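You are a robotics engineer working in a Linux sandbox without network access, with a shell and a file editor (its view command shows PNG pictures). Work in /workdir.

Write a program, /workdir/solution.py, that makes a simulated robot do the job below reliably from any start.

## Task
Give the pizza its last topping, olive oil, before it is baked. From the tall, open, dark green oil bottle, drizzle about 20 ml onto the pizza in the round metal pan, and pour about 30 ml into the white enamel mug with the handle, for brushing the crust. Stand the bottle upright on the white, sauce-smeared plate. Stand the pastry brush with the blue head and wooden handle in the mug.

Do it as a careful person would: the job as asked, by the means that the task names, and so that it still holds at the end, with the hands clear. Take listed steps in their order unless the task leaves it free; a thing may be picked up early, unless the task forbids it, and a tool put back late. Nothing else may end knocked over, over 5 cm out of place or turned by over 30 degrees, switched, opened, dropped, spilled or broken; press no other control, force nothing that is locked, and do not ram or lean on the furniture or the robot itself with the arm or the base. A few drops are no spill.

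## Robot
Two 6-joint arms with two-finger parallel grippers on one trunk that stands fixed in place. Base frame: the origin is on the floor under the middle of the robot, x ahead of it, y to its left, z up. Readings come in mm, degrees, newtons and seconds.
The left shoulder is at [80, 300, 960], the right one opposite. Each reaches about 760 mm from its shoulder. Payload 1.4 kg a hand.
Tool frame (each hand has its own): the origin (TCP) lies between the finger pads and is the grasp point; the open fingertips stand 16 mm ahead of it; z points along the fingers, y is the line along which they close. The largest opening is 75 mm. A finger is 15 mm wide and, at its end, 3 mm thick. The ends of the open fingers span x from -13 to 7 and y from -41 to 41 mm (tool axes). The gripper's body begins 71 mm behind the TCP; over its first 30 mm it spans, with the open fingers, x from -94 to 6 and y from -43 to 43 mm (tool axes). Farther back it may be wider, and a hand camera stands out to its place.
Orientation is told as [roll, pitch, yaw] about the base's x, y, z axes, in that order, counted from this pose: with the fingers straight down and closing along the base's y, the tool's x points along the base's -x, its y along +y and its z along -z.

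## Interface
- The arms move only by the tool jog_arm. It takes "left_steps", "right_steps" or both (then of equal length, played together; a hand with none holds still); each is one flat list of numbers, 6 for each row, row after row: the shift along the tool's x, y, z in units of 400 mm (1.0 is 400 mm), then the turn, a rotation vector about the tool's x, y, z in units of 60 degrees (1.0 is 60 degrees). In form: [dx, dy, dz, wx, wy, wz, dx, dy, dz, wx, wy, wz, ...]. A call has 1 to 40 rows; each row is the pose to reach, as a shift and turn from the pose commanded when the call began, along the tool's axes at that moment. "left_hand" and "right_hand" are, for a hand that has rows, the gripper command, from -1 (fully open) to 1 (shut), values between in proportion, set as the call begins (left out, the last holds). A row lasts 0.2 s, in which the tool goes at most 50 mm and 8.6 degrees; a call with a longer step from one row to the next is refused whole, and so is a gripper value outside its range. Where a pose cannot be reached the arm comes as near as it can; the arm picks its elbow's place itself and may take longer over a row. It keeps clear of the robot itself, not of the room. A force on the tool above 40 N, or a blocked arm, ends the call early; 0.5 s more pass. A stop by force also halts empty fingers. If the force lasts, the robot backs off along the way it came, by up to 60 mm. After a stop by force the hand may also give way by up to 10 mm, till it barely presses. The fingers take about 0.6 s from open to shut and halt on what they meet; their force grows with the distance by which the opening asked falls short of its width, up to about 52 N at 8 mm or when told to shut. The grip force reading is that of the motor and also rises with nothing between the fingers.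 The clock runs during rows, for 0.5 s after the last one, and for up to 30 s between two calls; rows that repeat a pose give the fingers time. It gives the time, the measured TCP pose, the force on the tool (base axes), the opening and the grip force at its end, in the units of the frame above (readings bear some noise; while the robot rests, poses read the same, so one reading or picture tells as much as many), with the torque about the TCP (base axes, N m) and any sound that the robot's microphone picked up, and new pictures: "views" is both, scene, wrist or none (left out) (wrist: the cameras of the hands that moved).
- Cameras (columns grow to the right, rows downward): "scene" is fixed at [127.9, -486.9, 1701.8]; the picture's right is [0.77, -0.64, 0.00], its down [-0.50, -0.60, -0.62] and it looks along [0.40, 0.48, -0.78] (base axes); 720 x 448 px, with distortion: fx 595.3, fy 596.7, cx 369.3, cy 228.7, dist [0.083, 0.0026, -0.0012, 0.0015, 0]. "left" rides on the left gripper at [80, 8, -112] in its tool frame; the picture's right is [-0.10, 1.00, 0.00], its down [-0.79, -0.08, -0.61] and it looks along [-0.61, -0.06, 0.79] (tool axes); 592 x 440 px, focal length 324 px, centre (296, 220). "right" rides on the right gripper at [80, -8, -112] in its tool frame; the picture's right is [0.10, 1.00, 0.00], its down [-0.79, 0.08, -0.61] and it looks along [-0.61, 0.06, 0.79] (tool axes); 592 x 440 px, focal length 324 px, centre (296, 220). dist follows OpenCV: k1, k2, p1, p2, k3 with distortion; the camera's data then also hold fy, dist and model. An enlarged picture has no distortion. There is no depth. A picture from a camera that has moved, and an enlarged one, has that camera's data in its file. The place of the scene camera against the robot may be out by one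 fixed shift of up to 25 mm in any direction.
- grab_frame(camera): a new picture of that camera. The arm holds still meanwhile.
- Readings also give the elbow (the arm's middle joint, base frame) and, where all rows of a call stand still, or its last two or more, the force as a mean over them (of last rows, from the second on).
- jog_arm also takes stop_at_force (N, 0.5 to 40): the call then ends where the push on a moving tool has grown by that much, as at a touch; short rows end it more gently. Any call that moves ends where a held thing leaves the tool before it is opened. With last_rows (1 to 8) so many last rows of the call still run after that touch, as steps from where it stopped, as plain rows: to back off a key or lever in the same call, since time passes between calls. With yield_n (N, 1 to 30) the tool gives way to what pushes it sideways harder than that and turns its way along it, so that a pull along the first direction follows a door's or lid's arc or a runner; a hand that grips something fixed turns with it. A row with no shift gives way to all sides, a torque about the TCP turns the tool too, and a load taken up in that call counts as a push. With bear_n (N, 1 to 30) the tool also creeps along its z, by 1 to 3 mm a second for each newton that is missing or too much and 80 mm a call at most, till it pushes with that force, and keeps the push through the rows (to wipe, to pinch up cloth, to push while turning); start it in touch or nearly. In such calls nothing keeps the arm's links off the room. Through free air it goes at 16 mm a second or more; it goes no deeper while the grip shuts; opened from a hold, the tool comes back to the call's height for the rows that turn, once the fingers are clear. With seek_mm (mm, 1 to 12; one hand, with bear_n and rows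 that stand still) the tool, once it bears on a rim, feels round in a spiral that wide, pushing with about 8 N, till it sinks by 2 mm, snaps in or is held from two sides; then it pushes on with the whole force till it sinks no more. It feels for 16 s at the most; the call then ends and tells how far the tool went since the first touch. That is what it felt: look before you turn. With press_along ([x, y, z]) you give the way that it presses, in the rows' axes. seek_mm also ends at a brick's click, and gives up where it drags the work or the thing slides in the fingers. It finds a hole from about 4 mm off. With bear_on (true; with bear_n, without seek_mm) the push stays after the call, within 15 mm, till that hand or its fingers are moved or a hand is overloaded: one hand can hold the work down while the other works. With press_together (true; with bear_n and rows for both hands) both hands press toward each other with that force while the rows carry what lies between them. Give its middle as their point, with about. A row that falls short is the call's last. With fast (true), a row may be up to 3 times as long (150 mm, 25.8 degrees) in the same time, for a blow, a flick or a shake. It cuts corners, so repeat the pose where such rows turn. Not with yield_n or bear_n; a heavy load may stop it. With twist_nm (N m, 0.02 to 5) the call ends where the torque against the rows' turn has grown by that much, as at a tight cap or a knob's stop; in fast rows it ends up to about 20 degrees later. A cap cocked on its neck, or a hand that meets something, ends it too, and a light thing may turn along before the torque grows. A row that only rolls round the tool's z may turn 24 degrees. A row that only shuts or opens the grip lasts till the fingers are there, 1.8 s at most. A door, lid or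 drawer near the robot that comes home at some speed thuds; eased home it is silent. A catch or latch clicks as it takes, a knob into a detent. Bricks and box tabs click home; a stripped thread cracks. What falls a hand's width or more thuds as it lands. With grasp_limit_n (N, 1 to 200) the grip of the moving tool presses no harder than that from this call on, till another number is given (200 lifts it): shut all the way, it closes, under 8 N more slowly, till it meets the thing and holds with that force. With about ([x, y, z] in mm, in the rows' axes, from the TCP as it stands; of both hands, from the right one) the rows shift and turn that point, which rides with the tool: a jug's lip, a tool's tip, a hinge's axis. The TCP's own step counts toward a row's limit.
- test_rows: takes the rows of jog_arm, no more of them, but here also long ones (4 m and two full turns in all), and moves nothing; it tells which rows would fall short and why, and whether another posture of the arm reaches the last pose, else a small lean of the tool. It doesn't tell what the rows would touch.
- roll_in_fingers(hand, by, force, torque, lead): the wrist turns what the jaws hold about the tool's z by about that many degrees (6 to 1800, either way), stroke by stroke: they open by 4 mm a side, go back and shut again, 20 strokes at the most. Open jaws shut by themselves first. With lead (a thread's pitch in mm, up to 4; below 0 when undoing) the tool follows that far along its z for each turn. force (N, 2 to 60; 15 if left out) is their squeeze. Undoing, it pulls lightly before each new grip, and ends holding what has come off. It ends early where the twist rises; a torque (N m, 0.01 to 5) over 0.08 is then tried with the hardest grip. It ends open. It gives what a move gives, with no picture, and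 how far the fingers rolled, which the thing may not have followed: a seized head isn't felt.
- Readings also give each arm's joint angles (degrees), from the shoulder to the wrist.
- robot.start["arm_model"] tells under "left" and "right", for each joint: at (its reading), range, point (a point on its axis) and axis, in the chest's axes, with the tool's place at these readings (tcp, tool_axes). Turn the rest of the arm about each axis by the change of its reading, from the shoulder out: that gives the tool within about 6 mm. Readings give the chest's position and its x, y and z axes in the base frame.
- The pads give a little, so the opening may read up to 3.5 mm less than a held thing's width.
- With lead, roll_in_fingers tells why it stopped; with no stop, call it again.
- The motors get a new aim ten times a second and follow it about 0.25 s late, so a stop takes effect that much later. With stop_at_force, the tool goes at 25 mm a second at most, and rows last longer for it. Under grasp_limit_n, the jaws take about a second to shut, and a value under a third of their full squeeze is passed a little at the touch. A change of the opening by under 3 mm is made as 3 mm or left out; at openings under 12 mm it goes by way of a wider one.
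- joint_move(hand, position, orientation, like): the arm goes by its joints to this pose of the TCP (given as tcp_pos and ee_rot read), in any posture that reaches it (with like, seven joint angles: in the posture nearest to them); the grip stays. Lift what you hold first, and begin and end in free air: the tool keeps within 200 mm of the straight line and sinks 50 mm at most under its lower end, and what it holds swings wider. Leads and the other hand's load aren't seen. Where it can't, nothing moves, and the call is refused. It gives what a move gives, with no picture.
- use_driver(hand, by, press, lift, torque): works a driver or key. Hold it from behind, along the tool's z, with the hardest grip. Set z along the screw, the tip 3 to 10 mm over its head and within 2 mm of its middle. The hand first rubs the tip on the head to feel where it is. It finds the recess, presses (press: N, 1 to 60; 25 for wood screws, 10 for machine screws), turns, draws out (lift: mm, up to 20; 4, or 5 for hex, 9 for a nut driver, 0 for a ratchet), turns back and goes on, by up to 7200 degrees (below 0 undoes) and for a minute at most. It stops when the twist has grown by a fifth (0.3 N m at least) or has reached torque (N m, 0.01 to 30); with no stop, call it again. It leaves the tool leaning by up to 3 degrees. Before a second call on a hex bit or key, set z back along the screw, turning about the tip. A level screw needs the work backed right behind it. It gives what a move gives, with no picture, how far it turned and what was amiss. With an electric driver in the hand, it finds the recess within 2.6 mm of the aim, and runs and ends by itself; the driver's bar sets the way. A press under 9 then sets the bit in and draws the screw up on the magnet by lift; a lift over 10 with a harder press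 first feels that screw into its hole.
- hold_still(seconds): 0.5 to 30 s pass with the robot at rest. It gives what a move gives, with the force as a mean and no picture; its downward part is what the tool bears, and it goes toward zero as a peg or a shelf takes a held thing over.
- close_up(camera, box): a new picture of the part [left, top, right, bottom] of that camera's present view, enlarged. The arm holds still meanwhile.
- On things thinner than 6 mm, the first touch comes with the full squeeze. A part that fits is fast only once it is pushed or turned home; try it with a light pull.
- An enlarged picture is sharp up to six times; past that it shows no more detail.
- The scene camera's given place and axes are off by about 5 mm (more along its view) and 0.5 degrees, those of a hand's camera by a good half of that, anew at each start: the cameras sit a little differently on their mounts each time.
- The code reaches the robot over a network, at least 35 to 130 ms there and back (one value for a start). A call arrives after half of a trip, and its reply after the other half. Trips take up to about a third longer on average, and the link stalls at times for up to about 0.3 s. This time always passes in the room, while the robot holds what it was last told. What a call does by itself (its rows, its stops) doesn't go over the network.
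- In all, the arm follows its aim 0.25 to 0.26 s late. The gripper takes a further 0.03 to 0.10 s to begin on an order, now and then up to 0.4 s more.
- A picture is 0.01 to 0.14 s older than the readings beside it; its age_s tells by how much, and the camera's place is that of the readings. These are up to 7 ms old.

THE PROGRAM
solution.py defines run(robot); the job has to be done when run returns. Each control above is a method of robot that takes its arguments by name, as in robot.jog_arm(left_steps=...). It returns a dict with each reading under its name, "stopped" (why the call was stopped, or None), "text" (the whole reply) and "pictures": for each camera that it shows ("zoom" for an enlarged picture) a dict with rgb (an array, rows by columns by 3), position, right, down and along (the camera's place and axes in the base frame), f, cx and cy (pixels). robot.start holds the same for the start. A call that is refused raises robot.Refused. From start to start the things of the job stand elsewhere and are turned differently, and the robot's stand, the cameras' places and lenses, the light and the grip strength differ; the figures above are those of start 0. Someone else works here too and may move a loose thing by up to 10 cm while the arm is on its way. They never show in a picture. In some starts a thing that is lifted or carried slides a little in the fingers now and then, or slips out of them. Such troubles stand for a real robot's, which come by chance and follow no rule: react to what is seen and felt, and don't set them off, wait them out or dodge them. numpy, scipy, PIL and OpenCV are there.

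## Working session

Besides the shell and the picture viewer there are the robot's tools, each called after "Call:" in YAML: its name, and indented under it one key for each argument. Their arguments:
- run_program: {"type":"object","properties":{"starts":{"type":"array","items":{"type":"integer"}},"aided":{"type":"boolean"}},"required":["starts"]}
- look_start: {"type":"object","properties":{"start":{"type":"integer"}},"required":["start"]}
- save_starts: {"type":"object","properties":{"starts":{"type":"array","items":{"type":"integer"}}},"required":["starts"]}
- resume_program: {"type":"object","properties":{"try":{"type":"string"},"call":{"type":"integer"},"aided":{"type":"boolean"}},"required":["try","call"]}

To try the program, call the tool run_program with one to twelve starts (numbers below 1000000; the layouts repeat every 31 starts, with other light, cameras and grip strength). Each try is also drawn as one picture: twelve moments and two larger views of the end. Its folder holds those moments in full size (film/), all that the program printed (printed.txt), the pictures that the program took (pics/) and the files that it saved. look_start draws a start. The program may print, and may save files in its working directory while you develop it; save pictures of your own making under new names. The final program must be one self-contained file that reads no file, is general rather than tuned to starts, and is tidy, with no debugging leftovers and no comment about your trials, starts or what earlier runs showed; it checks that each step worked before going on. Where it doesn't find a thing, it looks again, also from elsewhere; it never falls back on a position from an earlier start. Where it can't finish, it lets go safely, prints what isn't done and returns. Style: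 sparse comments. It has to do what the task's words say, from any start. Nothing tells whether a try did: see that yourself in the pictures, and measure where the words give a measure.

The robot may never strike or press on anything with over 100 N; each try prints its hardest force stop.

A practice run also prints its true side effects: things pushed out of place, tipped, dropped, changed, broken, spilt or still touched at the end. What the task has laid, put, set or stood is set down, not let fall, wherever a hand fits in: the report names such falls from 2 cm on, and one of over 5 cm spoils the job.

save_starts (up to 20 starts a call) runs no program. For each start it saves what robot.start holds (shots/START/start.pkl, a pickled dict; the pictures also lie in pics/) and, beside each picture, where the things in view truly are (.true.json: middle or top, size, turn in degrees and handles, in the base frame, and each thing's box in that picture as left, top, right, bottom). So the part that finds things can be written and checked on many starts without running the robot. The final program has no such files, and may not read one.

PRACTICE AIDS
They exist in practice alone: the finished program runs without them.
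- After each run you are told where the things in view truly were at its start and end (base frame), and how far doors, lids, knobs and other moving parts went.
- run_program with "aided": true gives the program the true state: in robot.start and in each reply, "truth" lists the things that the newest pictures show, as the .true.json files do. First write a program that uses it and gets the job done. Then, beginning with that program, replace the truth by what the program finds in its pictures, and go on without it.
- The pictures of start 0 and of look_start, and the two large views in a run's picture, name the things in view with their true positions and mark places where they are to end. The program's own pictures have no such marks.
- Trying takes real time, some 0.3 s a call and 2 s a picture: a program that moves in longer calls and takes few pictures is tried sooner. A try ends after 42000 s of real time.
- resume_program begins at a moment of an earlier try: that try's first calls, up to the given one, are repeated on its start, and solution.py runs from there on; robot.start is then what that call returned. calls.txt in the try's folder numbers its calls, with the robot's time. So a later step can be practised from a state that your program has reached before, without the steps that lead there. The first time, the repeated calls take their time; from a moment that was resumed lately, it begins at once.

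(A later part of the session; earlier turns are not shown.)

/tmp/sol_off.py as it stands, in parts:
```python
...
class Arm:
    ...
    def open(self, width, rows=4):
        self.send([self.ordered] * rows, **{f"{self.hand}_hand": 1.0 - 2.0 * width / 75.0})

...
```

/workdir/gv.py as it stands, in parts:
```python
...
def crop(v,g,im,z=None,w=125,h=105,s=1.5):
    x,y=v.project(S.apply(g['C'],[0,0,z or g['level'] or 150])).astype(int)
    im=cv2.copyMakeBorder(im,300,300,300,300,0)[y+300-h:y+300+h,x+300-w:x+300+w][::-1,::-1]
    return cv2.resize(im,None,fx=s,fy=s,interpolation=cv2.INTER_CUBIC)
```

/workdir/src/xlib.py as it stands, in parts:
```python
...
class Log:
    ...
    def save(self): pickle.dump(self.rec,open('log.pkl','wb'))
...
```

View /tmp/e026.png

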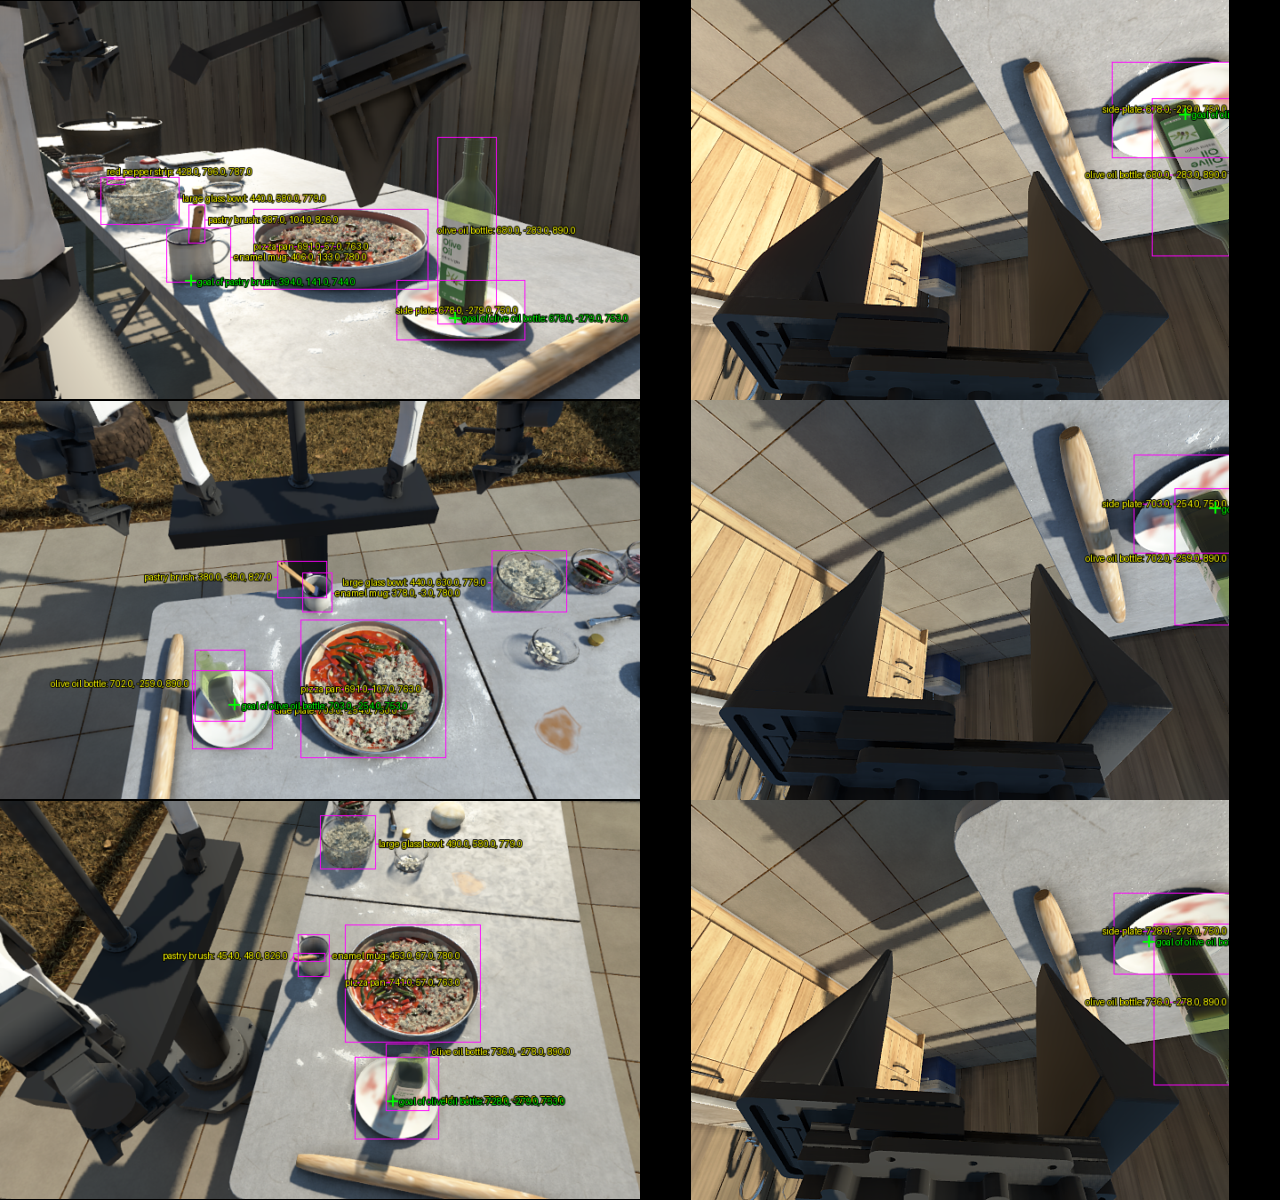

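Call:
run_program:
  starts: [157,162,169]

```text
start 157: the program ran to its end; ended at 984 s after 363 calls; force stops 0; side effects: none; picture: runs/027_start157/film.png
truly, at the start (base frame, mm): olive oil bottle middle [477.0, -150.0, 884.0], turned 15.0 degrees; pizza pan middle [691.0, 107.0, 763.0], turned 90.0 degrees; enamel mug middle [432.0, 17.0, 780.0], turned 80.0 degrees; side plate middle [808.0, -238.0, 750.0], turned -99.0 degrees; pastry brush middle [509.0, 426.0, 746.0], turned 60.0 degrees; onion sliver middle [567.0, 1.0, 767.0], turned 90.0 degrees; rolling pin middle [750.0, -410.0, 761.0], turned 180.0 degrees; red pepper strip middle [633.0, -20.0, 756.0], turned 90.0 degrees; red pepper strip middle [604.0, 14.0, 756.0], turned 90.0 degrees; garlic slice middle [546.0, 161.0, 755.0], turned 90.0 degrees; green pepper strip middle [553.0, 96.0, 757.0], turned 90.0 degrees; green pepper strip middle [566.0, 52.0, 757.0], turned 90.0 degrees; onion sliver middle [633.0, 14.0, 758.0], turned 89.0 degrees; red pepper strip middle [665.0, -14.0, 756.0], turned 90.0 degrees; red pepper strip middle [557.0, 142.0, 756.0], turned 90.0 degrees; red pepper strip middle [641.0, 17.0, 757.0], turned 91.0 degrees
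truly, at the end (base frame, mm): olive oil bottle middle [800.0, -240.0, 890.0], turned 5.0 degrees; pizza pan middle [691.0, 107.0, 763.0], turned 90.0 degrees; enamel mug middle [432.0, 17.0, 780.0], turned 80.0 degrees; side plate middle [808.0, -238.0, 750.0], turned -99.0 degrees; pastry brush middle [458.0, 28.0, 826.0], turned -139.0 degrees; large glass bowl middle [440.0, 630.0, 779.0], turned 90.0 degrees
pan: 19.1 ml of oil
mug: 29.4 ml of oil
Done.

start 162: the program ran to its end; ended at 1564 s after 655 calls; force stops 0; side effects: none; picture: runs/027_start162/film.png
truly, at the start (base frame, mm): olive oil bottle middle [482.0, -229.0, 884.0], turned 107.0 degrees; pizza pan middle [691.0, 57.0, 763.0], turned 90.0 degrees; enamel mug middle [380.0, 41.0, 780.0], turned 117.0 degrees; side plate middle [648.0, -264.0, 750.0], turned -177.0 degrees; pastry brush middle [630.0, 351.0, 746.0], turned 164.0 degrees; green pepper strip middle [553.0, 46.0, 757.0], turned 90.0 degrees; red pepper strip middle [557.0, 92.0, 756.0], turned 90.0 degrees; green pepper strip middle [580.0, 86.0, 759.0], turned 90.0 degrees; green pepper strip middle [566.0, 2.0, 757.0], turned 90.0 degrees; red pepper strip middle [587.0, 139.0, 756.0], turned 90.0 degrees; green pepper strip middle [596.0, 165.0, 761.0], turned 90.0 degrees; green pepper strip middle [596.0, 92.0, 756.0], turned 90.0 degrees; red pepper strip middle [589.0, 43.0, 757.0], turned 90.0 degrees
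truly, at the end (base frame, mm): olive oil bottle middle [657.0, -263.0, 890.0], turned 94.0 degrees; pizza pan middle [691.0, 57.0, 763.0], turned 90.0 degrees; enamel mug middle [380.0, 41.0, 780.0], turned 117.0 degrees; side plate middle [648.0, -264.0, 750.0], turned -177.0 degrees; pastry brush middle [369.0, -6.0, 826.0], turned 63.0 degrees; large glass bowl middle [440.0, 580.0, 779.0], turned 90.0 degrees; green pepper strip middle [436.0, 784.0, 784.0], turned 90.0 degrees
Trouble: the right arm was halted: stopped in row 9 (right hand): the held thing left the tool; the commanded pose is now the measured one
pan: 18.8 ml of oil
Trouble: the right arm was halted: stopped in row 10 (right hand): the held thing left the tool; the commanded pose is now the measured one
Trouble: cannot see the oil's level
mug: 31.5 ml of oil
Done.

start 169: the program ran to its end; ended at 819 s after 296 calls; force stops 0; side effects: none; picture: runs/027_start169/film.png
truly, at the start (base frame, mm): olive oil bottle middle [510.0, -302.0, 884.0], turned 117.0 degrees; pizza pan middle [691.0, 57.0, 763.0], turned 90.0 degrees; enamel mug middle [397.0, -76.0, 780.0], turned -78.0 degrees; side plate middle [718.0, -299.0, 750.0], turned -94.0 degrees; pastry brush middle [600.0, 333.0, 746.0], turned 30.0 degrees; mug top [394.0, -61.0, 744.0], turned -78.0 degrees; large glass bowl middle [440.0, 580.0, 779.0], turned 90.0 degrees; garlic slice middle [546.0, 111.0, 755.0], turned 90.0 degrees; green pepper strip middle [596.0, 165.0, 761.0], turned 90.0 degrees; red pepper strip middle [587.0, 140.0, 756.0], turned 90.0 degrees; red pepper strip middle [557.0, 93.0, 756.0], turned 90.0 degrees; green pepper strip middle [580.0, 86.0, 759.0], turned 90.0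 degrees; green pepper strip middle [553.0, 46.0, 757.0], turned 90.0 degrees
truly, at the end (base frame, mm): olive oil bottle middle [725.0, -299.0, 890.0], turned 90.0 degrees; pizza pan middle [691.0, 57.0, 763.0], turned 90.0 degrees; enamel mug middle [397.0, -76.0, 780.0], turned -78.0 degrees; side plate middle [718.0, -299.0, 750.0], turned -94.0 degrees; pastry brush middle [673.0, 294.0, 746.0], turned 29.0 degrees; large glass bowl middle [440.0, 580.0, 779.0], turned 90.0 degrees; green pepper strip middle [436.0, 784.0, 784.0], turned 90.0 degrees
pan: 20.5 ml of oil
mug: 28.8 ml of oil
Trouble: could not take the brush
Trouble: could not take the brush
Trouble: could not take the brush
Trouble: could not take the brush
Trouble: could not take the brush
Trouble: could not take the brush
Trouble: could not take the brush
Trouble: could not take the brush
Trouble: could not take the brush
Trouble: could not take the brush
Trouble: could not take the brush
Trouble: could not take the brush
Trouble: could not take the brush
Trouble: could not take the brush
Trouble: could not take the brush
Trouble: could not take the brush
Not done: stand the brush in the mug
```

```bash
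cd /workdir; python - <<'E'
from PIL import Image
ims=[Image.open(f'runs/027_start{s}/film.png') for s in (157,162,169)]
o=Image.new('RGB',(1280,1400))
for i,m in enumerate(ims[:2]): o.paste(m.crop((0,600,640,1000)),(640*i,0))
o.paste(ims[2],(0,400))
o.save('/tmp/e027.png')
E
tail -45 runs/027_start169/calls.txt | tr '\n' ';'; echo; sed -n 1,73p src/moves.py; sed -n 133,202p src/moves.py
```

```text
252 713.1 s jog_arm;253 718.6 s jog_arm;254 719.9 s jog_arm;255 721.3 s jog_arm;256 722.6 s jog_arm;257 728.3 s jog_arm;258 729.6 s jog_arm;259 731.0 s jog_arm;260 732.3 s jog_arm;261 737.7 s jog_arm;262 739.1 s jog_arm;263 740.4 s jog_arm;264 741.8 s jog_arm;265 747.1 s jog_arm;266 748.4 s jog_arm;267 749.8 s jog_arm;268 751.1 s jog_arm;269 756.5 s jog_arm;270 757.9 s jog_arm;271 759.2 s jog_arm;272 760.6 s jog_arm;273 766.0 s jog_arm;274 767.4 s jog_arm;275 768.7 s jog_arm;276 770.1 s jog_arm;277 775.7 s jog_arm;278 777.1 s jog_arm;279 778.4 s jog_arm;280 779.8 s jog_arm;281 785.8 s jog_arm;282 787.2 s jog_arm;283 788.5 s jog_arm;284 789.9 s jog_arm;285 795.7 s jog_arm;286 797.1 s jog_arm;287 798.4 s jog_arm;288 799.8 s jog_arm;289 805.5 s jog_arm;290 806.9 s jog_arm;291 808.3 s jog_arm;292 809.6 s jog_arm;293 815.1 s jog_arm;294 816.5 s jog_arm;295 817.8 s jog_arm;296 819.1 s jog_arm;


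GRIP_HEIGHT, NECK_HEIGHT, CARRY = 135.0, 255.0, 20.0
BOTTLE_BALLS = np.array([[0, 0, z, 39] for z in (36, 75, 115, 155, 190)] + [[0, 0, 238, 16], [0, 0, 274, 16]], float)
BRUSH_BALLS = np.array([[u, 0, 0, 18 if u > 40 else 12] for u in range(-92, 100, 22)], float)
BRUSH_TIP, PLATE_WELL = (103.0, 0.0, 0.0), 9.0
# Where the lip goes: how far short of the vessel's middle, and how far to each side.
STROKES = {"pan": ((-45.0, 65.0), (-20.0, 65.0), (0.0, 65.0), (25.0, 65.0), (50.0, 65.0), (70.0, 60.0), (90.0, 45.0)),
           "mug": ((0.0, 0.0),)}


@contextlib.contextmanager
def holding(arm, inside, shape, weight, centre=0.0):
    """Plan as if the arm held a thing whose pose in the tool's frame is inside."""
    before = arm.weight, arm.centre, arm.held
    arm.hold(inside, shape, weight, centre)
    try:
        yield
    finally:
        arm.weight, arm.centre, arm.held = before


def ease(space, poses, enough=-99.0):
    """How comfortably the arm passes these tool poses: 1 is ample, under 0 is impossible."""
    least, before = 9.0, None
    for T in poses:
        q, room = space.arm.solve(T)
        least = min(least, room / 12.0)
        if least > max(0.0, enough):
            least = min(least, (space.room(q) - 2.0) / 25.0, (84.0 - abs(q[4] - 90.0)) / 15.0)
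        if least <= max(0.0, enough) or (before is not None and abs(q - before).max() > 60.0):
            return -1.0
        before = q
    return least


def choose(options):
    """The best of (cost, rate, result), where rate(enough) gives the ease; as (worth, result) or None."""
    best = None
    for cost, rate, result in sorted(options, key=lambda option: option[0]):
        enough = best[0] + cost if best else 0.0
        if enough >= 1.0:
            break
        value = min(1.0, rate(enough))
        if value > max(0.0, enough):
            best = (value - cost, result)
    return best


def worth(choice):
    return choice[0] if choice else -1.0


def steps_at(T, steps):
    return [T @ step for step in steps]


def side_grip(pitch):
    return pose(ry(pitch) @ FLANGE, [0.0, 0.0, GRIP_HEIGHT])


def way_in(grip, back):
    """Steps from above and behind a bottle to its grip; x is the way of approach."""
    return [shifted(by) @ grip for by in ([-back, 0, 70.0], [-62.0, 0, 5.0], [-30.0, 0, 0], [0, 0, 0])]


def grasp_options(space, B, grip):
    for quarter, back in itertools.product(range(4), (100.0, 66.0)):
        face = standing([0, 0, 0, 90.0 * quarter])
        steps = steps_at(face, way_in(grip, back))
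        yield (100.0 - back) / 150.0, functools.partial(ease, space, steps_at(B, steps)), (steps, face)



def neck_grips():
    for heading, pitch in itertools.product(range(0, 360, 15), (70.0, 55.0, 40.0, 25.0, 10.0)):
        grip = pose(rz(heading) @ ry(pitch) @ FLANGE, NECK_HEIGHT * UP)
        yield (70.0 - pitch) / 400.0, [grip @ shifted(-back * UP) for back in (100.0, 60.0, 0.0)]


def brush_grips(places, leans, rolls, yaws):
    """Steps, in the brush's frame, to grips that have the fingertips at the table."""
    for along, lean, roll, yaw, flip in itertools.product(places, leans, rolls, yaws, (0.0, 180.0)):
        R = rz(yaw) @ rx(roll) @ ry(lean) @ rz(flip) @ DOWN
        tips = np.array([[-9.0, 0.0, 16.0], [4.0, 0.0, 16.0]]) @ R.T
        grip = pose(R, [along, 0.0, 8.0 * abs(math.sin(math.radians(roll))) - 6.0] - tips[tips[:, 2].argmin()])
        steps = [shifted(0.5 * back * (UP - R[:, 2])) @ grip for back in (100.0, 40.0, 0.0)]
        yield abs(along - places[0]) / 200.0 + abs(lean) / 180.0 + abs(roll) / 35.0 + abs(yaw) / 80.0, steps


def carry_options(space, start, goal, grips):
    """Ways to take a thing at start, carry it just off the table and leave it at goal."""
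    turn = rotvec(start[:3, :3].T @ goal[:3, :3])
    way = [pose(start[:3, :3] @ turned(turn * t), start[:3, 3] * (1 - t) + goal[:3, 3] * t) for t in np.linspace(0, 1, 4)]
    for cost, steps in grips:
        poses = [start @ steps[0], *(shifted(rise * UP) @ T @ steps[-1] for T in way for rise in (0.0, CARRY)), goal @ steps[0]]
        yield cost, functools.partial(ease, space, poses), steps


def mug_way(mug, heading, lean):
    """Brush poses on the way into the mug, the last one leaning on its rim."""
    R, out = rz(heading) @ ry(90.0 - lean), rz(heading)[:, 0]
    last = 76.0 * math.tan(math.radians(lean)) - 32.0
    return [pose(R, mug + side * out + rise * UP - 103.0 * R[:, 0]) for side, rise in ((0.0, 135.0), (0.3 * last, 80.0), (last, 8.0))]


def brush_in_mug(view, mug):
    poses = [mug_way(mug, heading, lean)[-1] for heading in range(0, 360, 5) for lean in (30.0, 34.0, 38.0, 42.0)]
    return max(brush_score(view, mug[2], K, mug[2] + 85.0) for K in poses) > 0.2


def mug_options(space, mug, inside):
    for heading, lean in itertools.product(range(0, 360, 10), (24.0, 30.0, 36.0)):
        poses = [K @ inv(inside) for K in mug_way(mug, heading, lean)]
        poses.append(shifted(25.0 * UP) @ poses[-1] @ shifted([0.0, 0.0, -60.0]))
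        yield (lean - 24.0) / 40.0, functools.partial(ease, space, poses), (poses, None)


def viewpoints(space, target, rise, far, headings=None, hidden=(), seed=0):
    """Joint angles from which the camera sees the target past the hidden spheres, best first.

    rise, far and headings, each as (wished, tolerance), tell where the camera lies from the target."""
    arm, random, count = space.arm, np.random.default_rng(seed), 6000
    spans = [random.normal(0.0, 1.3, count).clip(-3.0, 3.0) for _ in range(3)]
    up, reach = np.radians(rise[0] + rise[1] * spans[0]), far[0] + far[1] * spans[1]
    round_ = np.radians(random.choice(headings[0], count) + headings[1] * spans[2] if headings else random.uniform(0.0, 360.0, count))
    ways = np.c_[np.cos(up) * np.cos(round_), np.cos(up) * np.sin(round_), np.sin(up)]
    pixels = np.c_[random.uniform(-110.0, 110.0, count), random.uniform(85.0, 115.0, count) - HEIGHT / 2, np.full(count, FOCAL)]
    hidden = np.reshape(hidden, (-1, 4))
    along = np.clip(ways @ (hidden[:, :3] - target).T, 0.0, reach[:, None])
    clear = np.linalg.norm(target + along[..., None] * ways[:, None] - hidden[:, :3], axis=2) > hidden[:, 3]
    frame = lambda ahead, top: np.array([ahead, unit(np.cross(top, ahead)), np.cross(ahead, unit(np.cross(top, ahead)))]).T
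    for k in np.argsort(spans[0] ** 2 + spans[1] ** 2 + spans[2] ** 2 * bool(headings) + (pixels[:, 0] / 150.0) ** 2):
        if not clear[k].all():
            continue
        seen = frame(arm.mount[:3, :3] @ unit(pixels[k]), np.array([-1.0, 0.0, 0.0]))
        for roll in (0.0, -30.0, 30.0, -60.0, 60.0, -90.0, 90.0):
            R = frame(-ways[k], UP) @ rx(roll) @ seen.T
            T = pose(R, target + reach[k] * ways[k] - R @ arm.mount[:3, 3])
            q, room = arm.solve(T)
            if room > 3.0 and abs(q[4] - 90.0) < 72.0 and space.room(q) > 28.0:
                yield q
                break
```

View /tmp/e027.png

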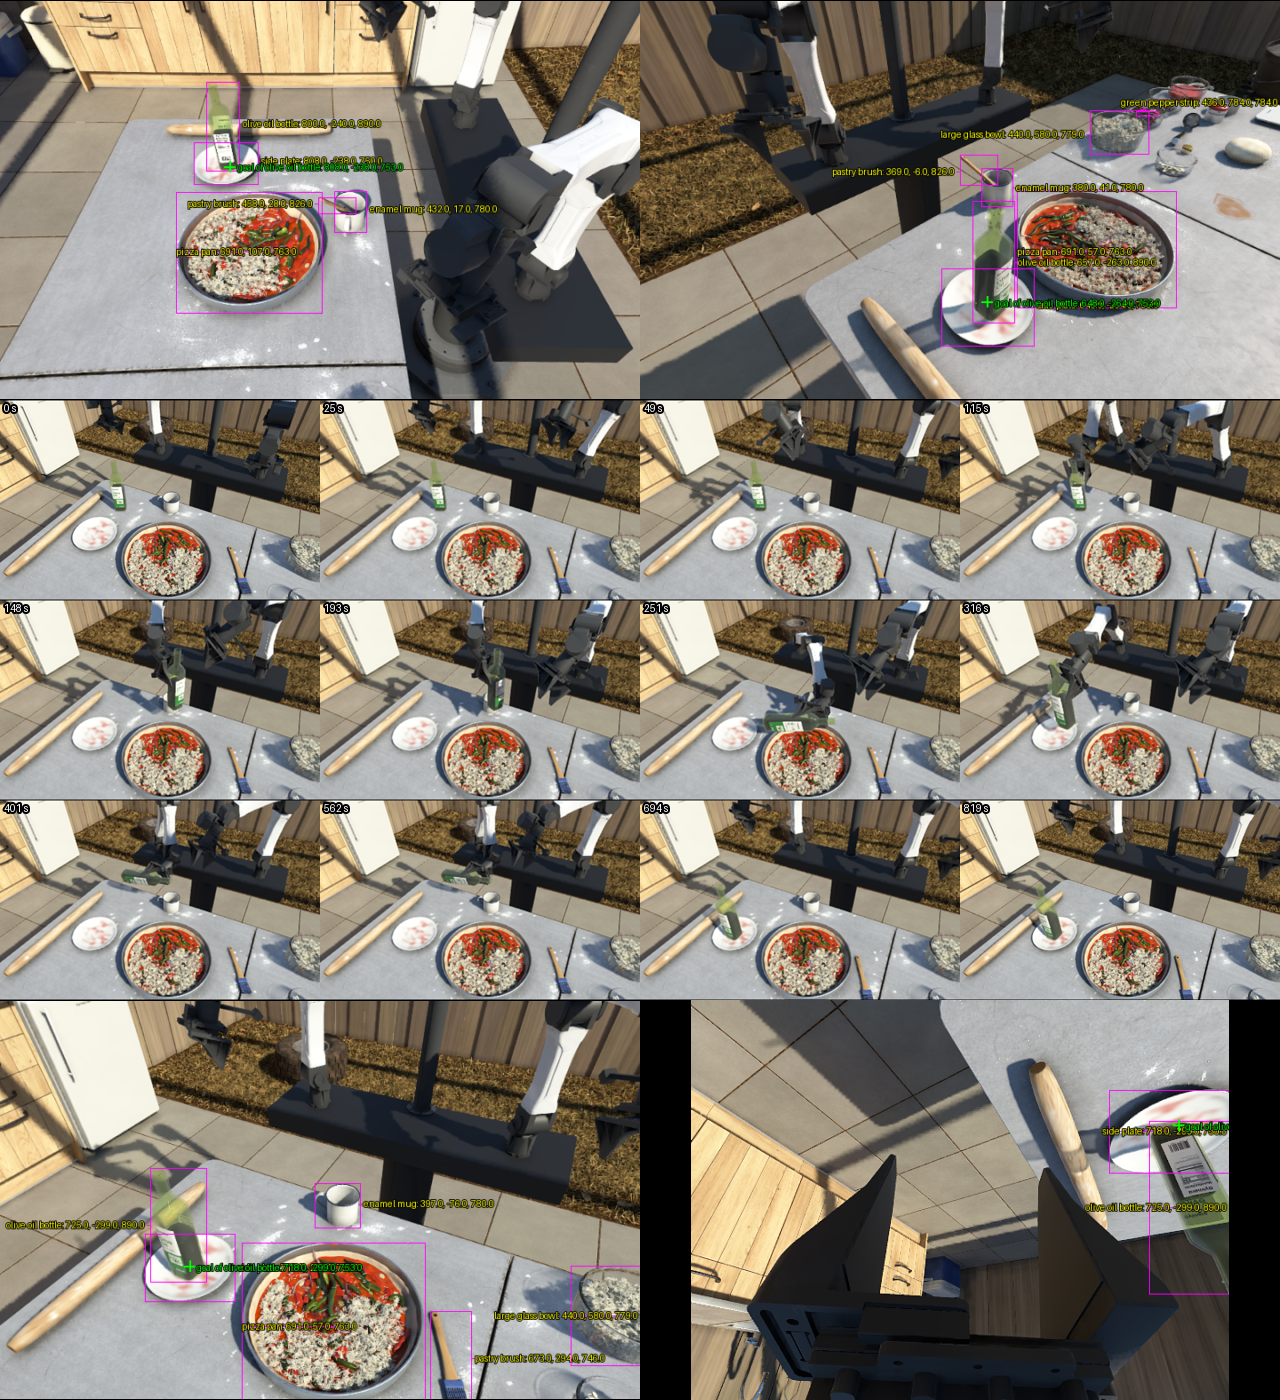

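```bash
cd /workdir; cat src/bench.py src/plan.py; cat t22.py | head -40; sed -n 30,70p t27.py
```

```text
# How high over the table an arm stays: on its ways, and at its work (as a rule, and where that will not do).
HIGH, LOW = 80.0, (38.0, 16.0)
MIDDLE, HALF = (560.0, 100.0), 620.0
THINGS = ("pan", "plate", "mug", "bottle", "brush")
POSTS = (("pan", 185.0, 46.0), ("plate", 101.0, 20.0), ("mug", 46.0, 80.0), ("mug", 78.0, 70.0),
         ("bottle", 39.0, 205.0), ("bottle", 16.0, 290.0))
# For each thing: the height to look at, and the camera's wished rise and distance.
SIGHTS = {"pan": (44.0, (50.0, 12.0), (480.0, 60.0)), "plate": (15.0, (45.0, 12.0), (400.0, 70.0)),
          "mug": (85.0, (50.0, 12.0), (340.0, 60.0)), "bottle": (140.0, (22.0, 9.0), (450.0, 50.0)),
          "brush": (5.0, (60.0, 12.0), (380.0, 60.0))}


class Bench:
    """Both arms, and the poses of the things that stand on the table."""

    def __init__(self, robot):
        self.arms = [Arm(robot, hand) for hand in SIDE]
        self.table, self.at, self.clutter, self.lost, self.mishaps, self.low = None, {}, None, False, 0, LOW[0]

    def other(self, arm):
        return self.arms[arm is self.arms[0]]

    def space(self, arm, busy=()):
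        """Free air, beside the other arm as it is and as it will be (busy)."""
        other = self.other(arm)
        return Space(arm, self.table + HIGH, self.posts(), other, [other.aim, *busy], None)

    def low_space(self, arm, without=None, gap=None):
        return Space(arm, self.table + self.low, self.posts(without), self.other(arm), [], gap)

    def posts(self, without=None):
        return np.array([[*self.at[name][:2, 3], radius, self.table + top] for name, radius, top in POSTS
                         if name in self.at and name != without])

    def travel(self, arm, goal, make_room=True):
        """Go through free air to these joint angles; a bottle stays upright, a brush is not carried over the pizza."""
        if abs(arm.aim - goal).max() < 0.1:
            return
        other, loaded, rules = self.other(arm), arm.weight > 2.0, [lambda q: True]
        if loaded:
            rules = [lambda q: fk(arm.hand, q)[2, :3] @ unit(arm.held[-1, :3] - arm.held[0, :3]) > 0.93]
        elif len(arm.held):
            apart = lambda q: np.linalg.norm((apply(arm.pose_at(q), arm.held[:, :3].mean(0)) - self.at["pan"][:3, 3])[:2])
            least = min(220.0, apart(arm.aim) - 10.0, apart(goal) - 10.0)
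            rules.insert(0, lambda q: apart(q) > least)
        find = lambda: next(filter(None, (self.space(arm).route(arm.aim, goal, allowed=rule) for rule in rules)), None)
        path = find()
        if path is None and make_room and not len(other.held):
            self.travel(other, REST, False)
            path = find()
        if path is None:
            raise Failure(f"no free way for the {arm.hand} arm")
        arm.follow(path, speed=0.7 if loaded else 1.0, rest=1)

    def watch(self, eye, target, rise, far, headings=None, busy=(), seed=0):
        """Bring a camera to see the target, clear of the joint angles (busy) that the other arm will have."""
        other = self.other(eye)
        hidden = [sphere for q in busy or [other.aim] for sphere in other.spheres(q)
                  if np.linalg.norm(sphere[:3] - target) > sphere[3] + 25.0]
        if "bottle" in self.at and np.linalg.norm((self.at["bottle"][:3, 3] - target)[:2]) > 60.0:
            hidden += list(np.c_[apply(self.at["bottle"], BOTTLE_BALLS[:, :3]), BOTTLE_BALLS[:, 3] + 20.0])
        found = viewpoints(self.space(eye, busy), target, rise, far, headings, hidden, seed + 10 * self.mishaps)
        for q in itertools.islice(found, 0, 12, 3):
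            path = self.space(eye).route(eye.aim, q)
            if path:
                eye.follow(path, rest=1)
                return True
        return False

    def meet(self, arm, goals, *view):
        """Bring the arm to the first of its goals; tells whether the other one's camera has the view for all of them."""
        eye = self.other(arm)
        watching = self.watch(eye, *view, goals)
        if not watching:
            self.travel(eye, REST)
        before = eye.aim
        self.travel(arm, goals[0])
        return (watching and eye.aim is before) or self.watch(eye, *view, goals)

    def picture(self, eye, target, zoom=1.0, of_load=False):
        """A view without the other arm and, unless that is what is looked at, its load."""
        view, other = eye.look(target, zoom), self.other(eye)
        view.hide(other.spheres(other.aim)[len(other.held) * of_load:], apply(inv(view.T), target)[2])
        return view

    def sight(self, name):
        return np.array([*self.at[name][:2, 3], self.table + SIGHTS[name][0]])

    def recognise(self, name, views, half, middle=None):
        """The thing's pose within half (mm) of the middle, or else of its last place; None if it is not seen."""
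        middle = np.array([*(self.at[name][:2, 3] if middle is None else middle), self.table])
        near = half < 30.0
        if name == "brush":
            found, score = find_brush(views, middle, half, self.at[name] if near else None)
            return found if score > (0.4 if near else 0.33) else None
        if name == "bottle":
            found, score = fit_bottle(views, self.at[name], half, (-8.0, 0.0, 8.0)) if near else find_bottle(views, middle, half)
            return found if score > 0.28 else None
        feet = [foot for foot, _ in rim_candidates(name, views, middle, half, 3)] + [middle] * near
        foot, share = max((fit_rim(name, views, foot, 0.5) for foot in feet), key=lambda fit: fit[1])
        return shifted(foot) if share > 0.42 else None

    def round_of_views(self, arms, poses, go):
        views = []
        for arm, q in itertools.product(arms, poses):
            go(arm, q)
            views.append(arm.look())
        return views

    def survey(self):
        """Look over the table, calibrate both arms on what they see and find the things."""
        for arm in self.arms:
            rise(arm, 1085.0)
        for arm in sorted(self.arms, key=lambda arm: -abs(arm.told[1, 3])):
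            arm.follow([REST])
        views = []
        for poses in (SURVEY, SURVEY_AGAIN):
            views += self.round_of_views(self.arms, poses, lambda arm, q: arm.follow([q], rest=1))
            self.table = calibrate(self.arms, views, MIDDLE, HALF)
            for arm in self.arms:
                arm.aim = arm.joints()
            found = {name: self.recognise(name, views, HALF, MIDDLE) for name in THINGS}
            self.at = {name: T for name, T in found.items() if T is not None}
            if len(self.at) == len(THINGS):
                self.clutter = clutter_map(views, np.array([*MIDDLE, self.table]), HALF)
                return
        raise Failure("did not find the " + ", ".join(name for name in THINGS if name not in self.at))

    def locate(self, name):
        """Find a thing anew near its last place, from more and more sides."""
        views, target = [], self.sight(name)
        self.mishaps += 1
        eyes = sorted((arm for arm in self.arms if not len(arm.held)), key=lambda arm: np.linalg.norm(shoulder_of(arm.hand) - target))
        _, up, far = SIGHTS[name]
        for n in range(6):
            eye = eyes[n % len(eyes)]
            wish = ([n * 137.0], 45.0) if views else None
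            if self.watch(eye, target, up, (far[0] + 30.0 + 15.0 * n, far[1]), wish, seed=n):
                views.append(self.picture(eye, target))
                found = self.recognise(name, views[-3:], 140.0 + 30.0 * n) if len(views) > (name == "bottle") else None
                if found is not None:
                    self.at[name] = found
                    return
        raise Failure(f"lost sight of the {name}")

    def still_there(self, name, eyes, planned):
        """Look again and keep what is seen; tells whether a plan made for that pose still holds."""
        found = self.recognise(name, [self.picture(eye, self.sight(name)) for eye in eyes], 12.0)
        if found is not None:
            self.at[name] = found
        self.lost = found is None
        return not self.lost and np.linalg.norm((found - planned)[:2, 3]) < 16.0 and angle(found, planned) < 12.0

    def reach(self, arm, name, steps, gap):
        """Go through the steps (tool poses in the thing's frame), looking before each; False if the thing has moved."""
        planned, other = self.at[name], self.other(arm)
        goals = [arm.solve(planned @ step)[0] for step in steps]
        if name == "bottle":
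            sides = [heading_of((planned @ steps[-1])[:, 2]) + turn for turn in (-75.0, 75.0)]
            self.travel(arm, REST)
            eyes = [arm] + [other] * self.meet(arm, goals, self.sight(name), *SIGHTS[name][1:], (sides, 25.0))
        else:
            self.travel(other, REST)
            self.travel(arm, goals[0])
            eyes = [arm]
        for k, step in enumerate(steps[1:]):
            if not self.still_there(name, eyes, planned) or arm.solve(self.at[name] @ steps[-1])[1] < -3.0:
                self.withdraw(arm, [planned @ back for back in steps[:k + 1]])
                if self.lost:
                    self.locate(name)
                return False
            if gap < 75.0 and k == len(steps) - 2:
                arm.open(gap)
            arm.glide(self.at[name] @ step, speed=0.4)
            if name == "bottle" or k < len(steps) - 2:
                arm.settle()
        return True

    def withdraw(self, arm, poses):
        """Back along the poses from the last to the first, keeping the offset that the tool has from the last."""
        offset = arm.pose_at(arm.aim) @ inv(poses[-1])
        if len(poses) > 1:
            arm.follow([arm.solve(offset @ T)[0] for T in poses[-2::-1]], speed=0.5)
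        if arm.gap < 70.0 and not len(arm.held):
            arm.open(75.0)


REST = np.array([-35.0, 0.0, 85.0, 75.0, 90.0, 0.0])
SURVEY = np.array([[-50, 5, 75, 80, 75, -75], [-30, -10, 90, 80, 70, -70], [-5, 25, 55, 80, 50, -60],
                   [15, 25, 55, 80, 50, -90], [40, -20, 95, 75, 100, -10], [50, -10, 90, 75, 115, 50],
                   [45, -15, 95, 80, 110, 65], [10, -15, 95, 80, 115, 65], REST], float)
SURVEY_AGAIN = np.vstack([(SURVEY[:-2] + SURVEY[1:-1]) / 2.0, REST])
STAND, STAND_HALF = np.array([30.0, 0.0, 600.0]), np.array([135.0, 445.0, 285.0])


def gaps(spheres, others):
    return np.linalg.norm(spheres[:, None, :3] - others[:, :3], axis=2) - spheres[:, 3:] - others[:, 3]


class Space:
    """What an arm keeps clear of: a floor, upright posts (x, y, radius, top) and the other arm at some joint angles."""

    def __init__(self, arm, floor, posts, other, angles, gap):
        """With a gap, the fingers are that far open and may reach down through the floor."""
        self.arm, self.floor, self.gap, self.posts = arm, floor, gap, np.reshape(posts, (-1, 4))
        self.others = np.vstack([NOTHING, *map(other.spheres, angles)])
        self.ghosts = np.vstack([NOTHING, *map(other.ghost, angles)])

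    def body_room(self, s):
        p, r = s[:, :3], s[:, 3]
        stand = np.linalg.norm(np.maximum(abs(p[:-3] - STAND) - STAND_HALF, 0.0), axis=1) - r[:-3]
        shoulder = np.linalg.norm(p[:-7] - shoulder_of(self.arm.hand), axis=1) - r[:-7] - 57.0
        mast = np.hypot(p[:, 0] + 25.0, p[:, 1]) - r - 70.0
        return min(stand.min(), shoulder.min(), mast.min(), gaps(s[:-10], s[-4:]).min() + 10.0)

    def room(self, q):
        s = self.arm.spheres(q, self.gap)
        p, r = s[:, :3], s[:, 3]
        body, apart = self.body_room(s), gaps(s, self.others).min(initial=999.0)
        room = min(body, apart - 10.0, (p[:, 2] - r)[6 if self.gap else 0:].min() - self.floor,
                   *(2.0 * abs(q - barred).max() - 20.0 for barred in self.arm.barred))
        if len(self.posts):
            aside = np.linalg.norm(p[:, None, :2] - self.posts[:, :2], axis=2) - self.posts[:, 2]
            room = min(room, (np.hypot(np.maximum(aside, 0.0), np.maximum(p[:, 2:] - self.posts[:, 3], 0.0)) - r[:, None]).min())
        if body < 45.0 or apart < 160.0:
            ghost = self.arm.ghost(q)
            room = min(room, self.body_room(ghost), gaps(ghost, self.ghosts).min(initial=999.0) - 3.0)
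        return room

    def route(self, start, goal, margin=25.0, allowed=lambda q: True):
        """Joint waypoints from start to goal, found by two growing trees, or None."""
        ends = [(q, self.room(q) - 3.0) for q in (start, goal)]

        def fine(q):
            need = min(margin, *(room + 0.5 * abs(q - end).max() for end, room in ends))
            return self.room(q) > need and allowed(q)

        clear = lambda a, b: all(fine(q) for q in between(a, b, 3.0))
        if clear(start, goal):
            return [goal]
        random, trees = np.random.default_rng(0), ([[start]], [[goal]])
        low, high = (LIMITS + self.arm.error[:6, None] + [3.0, -3.0]).T
        for n in range(1500):
            target = start + (goal - start) * random.uniform() + random.normal(0.0, 12.0 + 0.04 * n, 6)
            target, reached = np.clip(target, low, high), []
            for tree in trees:
                branch = min(tree, key=lambda nodes: abs(nodes[-1] - target).max())
                steps = between(branch[-1], target, 3.0)
                free = list(itertools.takewhile(fine, steps))
                if len(free) == len(steps):
                    reached.append(branch + [target])
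                if len(free) > 2:
                    tree.append(branch + [free[-1]])
            if len(reached) == 2:
                nodes, path = reached[0] + reached[1][-2::-1], []
                while len(nodes) > 1:
                    far = next((k for k in range(len(nodes) - 1, 1, -1) if clear(nodes[0], nodes[k])), 1)
                    nodes = nodes[far:]
                    path.append(nodes[0])
                return path
        return None


def rise(arm, height):
    """Go straight up, leaning the fingers forward only where the wrist needs it."""
    T, path = arm.tool(), []
    across, lean = rz(SIDE[arm.hand] * arm.aim[0])[:, 1], 0.0
    for z in np.arange(T[2, 3] + 15.0, height + 15.0, 15.0):
        for lean in np.arange(lean, 60.0, 2.0):
            q, room = arm.solve(pose(turned(-lean * across) @ T[:3, :3], [*T[:2, 3], z]))
            if room > 0.0:
                path.append(q)
                break
    if path:
        arm.follow(path)
from off import *
def world(i):
    th=truth(i); g=lambda n:np.array([*th[n]['centre'][:2],740.])
    return dict(pan=g('pizza pan'),plate=g('side plate'),mug=np.r_[mugc(th['enamel mug']),740],B=S.standing([*g('olive oil bottle'),th['olive oil bottle']['yaw']]),K=S.standing([*g('pastry brush')+[0,0,6],th['pastry brush']['yaw']]))
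def posts(w): return [[*w['pan'][:2],185,786],[*w['plate'][:2],101,760],[*w['mug'][:2],46,820],[*w['mug'][:2],78,810]]
if __name__=='__main__':
  A=arms_of()
  for i in range(31):
    w=world(i); a=A[i!=26]; t=time.time(); o=[]
    low=S.Space(a,740+38,posts(w))
    for pitch in (10,16,22):
        grip=S.side_grip(pitch); r=S.choose(S.grasp_options(low,w['B'],grip))
        with S.holding(a,S.inv(grip),S.BOTTLE_BALLS[1:],8.5,110):
            l=S.choose(S.landing_options(low,w['plate']+9*S.UP,S.inv(grip),0,28))
        o.append(f"{pitch}: g{r[0] if r else -9:5.2f} l{l[0] if l else -9:5.2f} s{np.linalg.norm((l[1][0][-1][:3,3]-w['plate'])[:2]) if l else 0:2.0f}")
    grip=S.side_grip(16)
    with S.holding(a,S.inv(grip),S.BOTTLE_BALLS,8.5,110):
        out=S.unit((w['pan']-[60,-300*S.SIDE[a.hand],0])*[1,1,0])
        p=S.choose(S.tipping_options(low,[(d/150+(z-125)/100,w['pan']-d*out+z*S.UP) for d in (0,25,50) for z in (125,145)],S.inv(grip),0,84,[45*S.rz(k)[:,0] for k in (0,90,180,270)]))
        m=S.choose(S.tipping_options(low,[((z-125)/100,w['mug']+z*S.UP) for z in (125,145,165)],S.inv(grip),0,86,[]))
    f=lambda p,c:f"{p[0]:.2f} {np.linalg.norm((p[1].spot-c)[:2]):.0f} z{p[1].spot[2]-740:.0f} h{p[1].heading} s{p[1].spin:.0f}" if p else None
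    print(i,' | '.join(o),'| pan',f(p,w['pan']),'| mug',f(m,w['mug']),'t%.0f'%(time.time()-t))
                    g=(1-k[f'{a.hand}_hand'])*37.5; z=a.pose_at(a.aim)[2,3]
                    a.gap=g if g>1 else 15 if z<800 else 61 if z<930 else 27
            a.send=send; a.joints=lambda a=a:a.aim; a.tool=lambda a=a:a.pose_at(a.aim); a.weigh=lambda:None; a.look=None; a.settle=lambda *x,**k:None
            a.miss=lambda:np.array([0,0,0.])
            def sink(poses,a=a):
                for T in poses:
                    a.glide(T,speed=.2,ease=2)
                    z=(T@J.inside)[2,3] if J.holder is a else T[2,3]-15
                    if z<748: a.aim=a.solve(S.shifted([0,0,745-z])@T)[0]; return True
            a.sink=sink
        for n in ('shift','watch','reach','put_back','hover'):
            def wrap(*x,f=getattr(J,n),n=n,**k):
                b=dict(J.at); t=time.time(); r=f(*x,**k)
                if n=='shift': m=x[0]; s.ev.append(f"shift {m}:{r} {(J.at[m]-b[m])[:2,3].round()} {S.angle(J.at[m],b[m]):.0f}")
                elif n=='reach':
                    T=x[2][-1]; s.ev.append(f"{x[0].hand[0]}{T[2,3]:.0f}p{np.degrees(np.arcsin(-T[2,2])):.0f}")
                elif n=='put_back': s.ev.append('back%.0f'%np.linalg.norm((J.at['bottle']-J.home)[:2,3]))
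                elif n=='hover':
                    p=r[1][1]
                    if isinstance(p,S.Tipping): s.ev.append('%s%.0f,%.0f,%.0f'%(x[0][0],np.linalg.norm((p.spot-J.at[x[0]][:3,3])[:2]),p.heading,p.spin))
                elif not r: s.ev.append('NOWATCH')
                return r
            setattr(J,n,wrap)
if __name__=='__main__':
  seed=int(sys.argv[1]); rng=np.random.default_rng(seed); S.print=lambda *a:None
  if os.environ.get('GH'): S.GRIP_HEIGHT=float(os.environ['GH'])
  errs=[pickle.load(open(f,'rb'))['error'] for f in glob.glob('runs/01[3-9]*/rec.pkl')]
  for i in [int(a) for a in sys.argv[2:]] or range(31):
    w=world(i)
    if seed:
        for k in w:
            d=np.r_[rng.normal(3,6),rng.normal(0,6),0]
            if k in('B','K'): w[k]=S.shifted(d)@w[k]
            elif k in('mug','plate','pan'): w[k]=w[k]+d
    if seed>1:
        k=rng.choice(['B','K','K','B','mug','plate'])
        for _ in range(100):
            d=S.rz(rng.uniform(0,360))[:,0]*rng.uniform(50,100); n=S.shifted(d)@w[k] if k in 'BK' else w[k]+d
            R=dict(B=45,K=60,mug=60,plate=100,pan=182); P=lambda v:v[:2,3] if v.ndim==2 else v[:2]
            if all(np.linalg.norm(P(n)-P(w[o]))>R[k]+R[o] for o in R if o!=k) and (i==26 or P(n)[0]>w['pan'][0]-360): w[k]=n; print(k,d[:2].round(),end=' '); break
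    D=Dry(i,w,errs[rng.integers(len(errs))] if seed else None); t=time.time(); D.slide=float(os.environ.get('SL',0))
```

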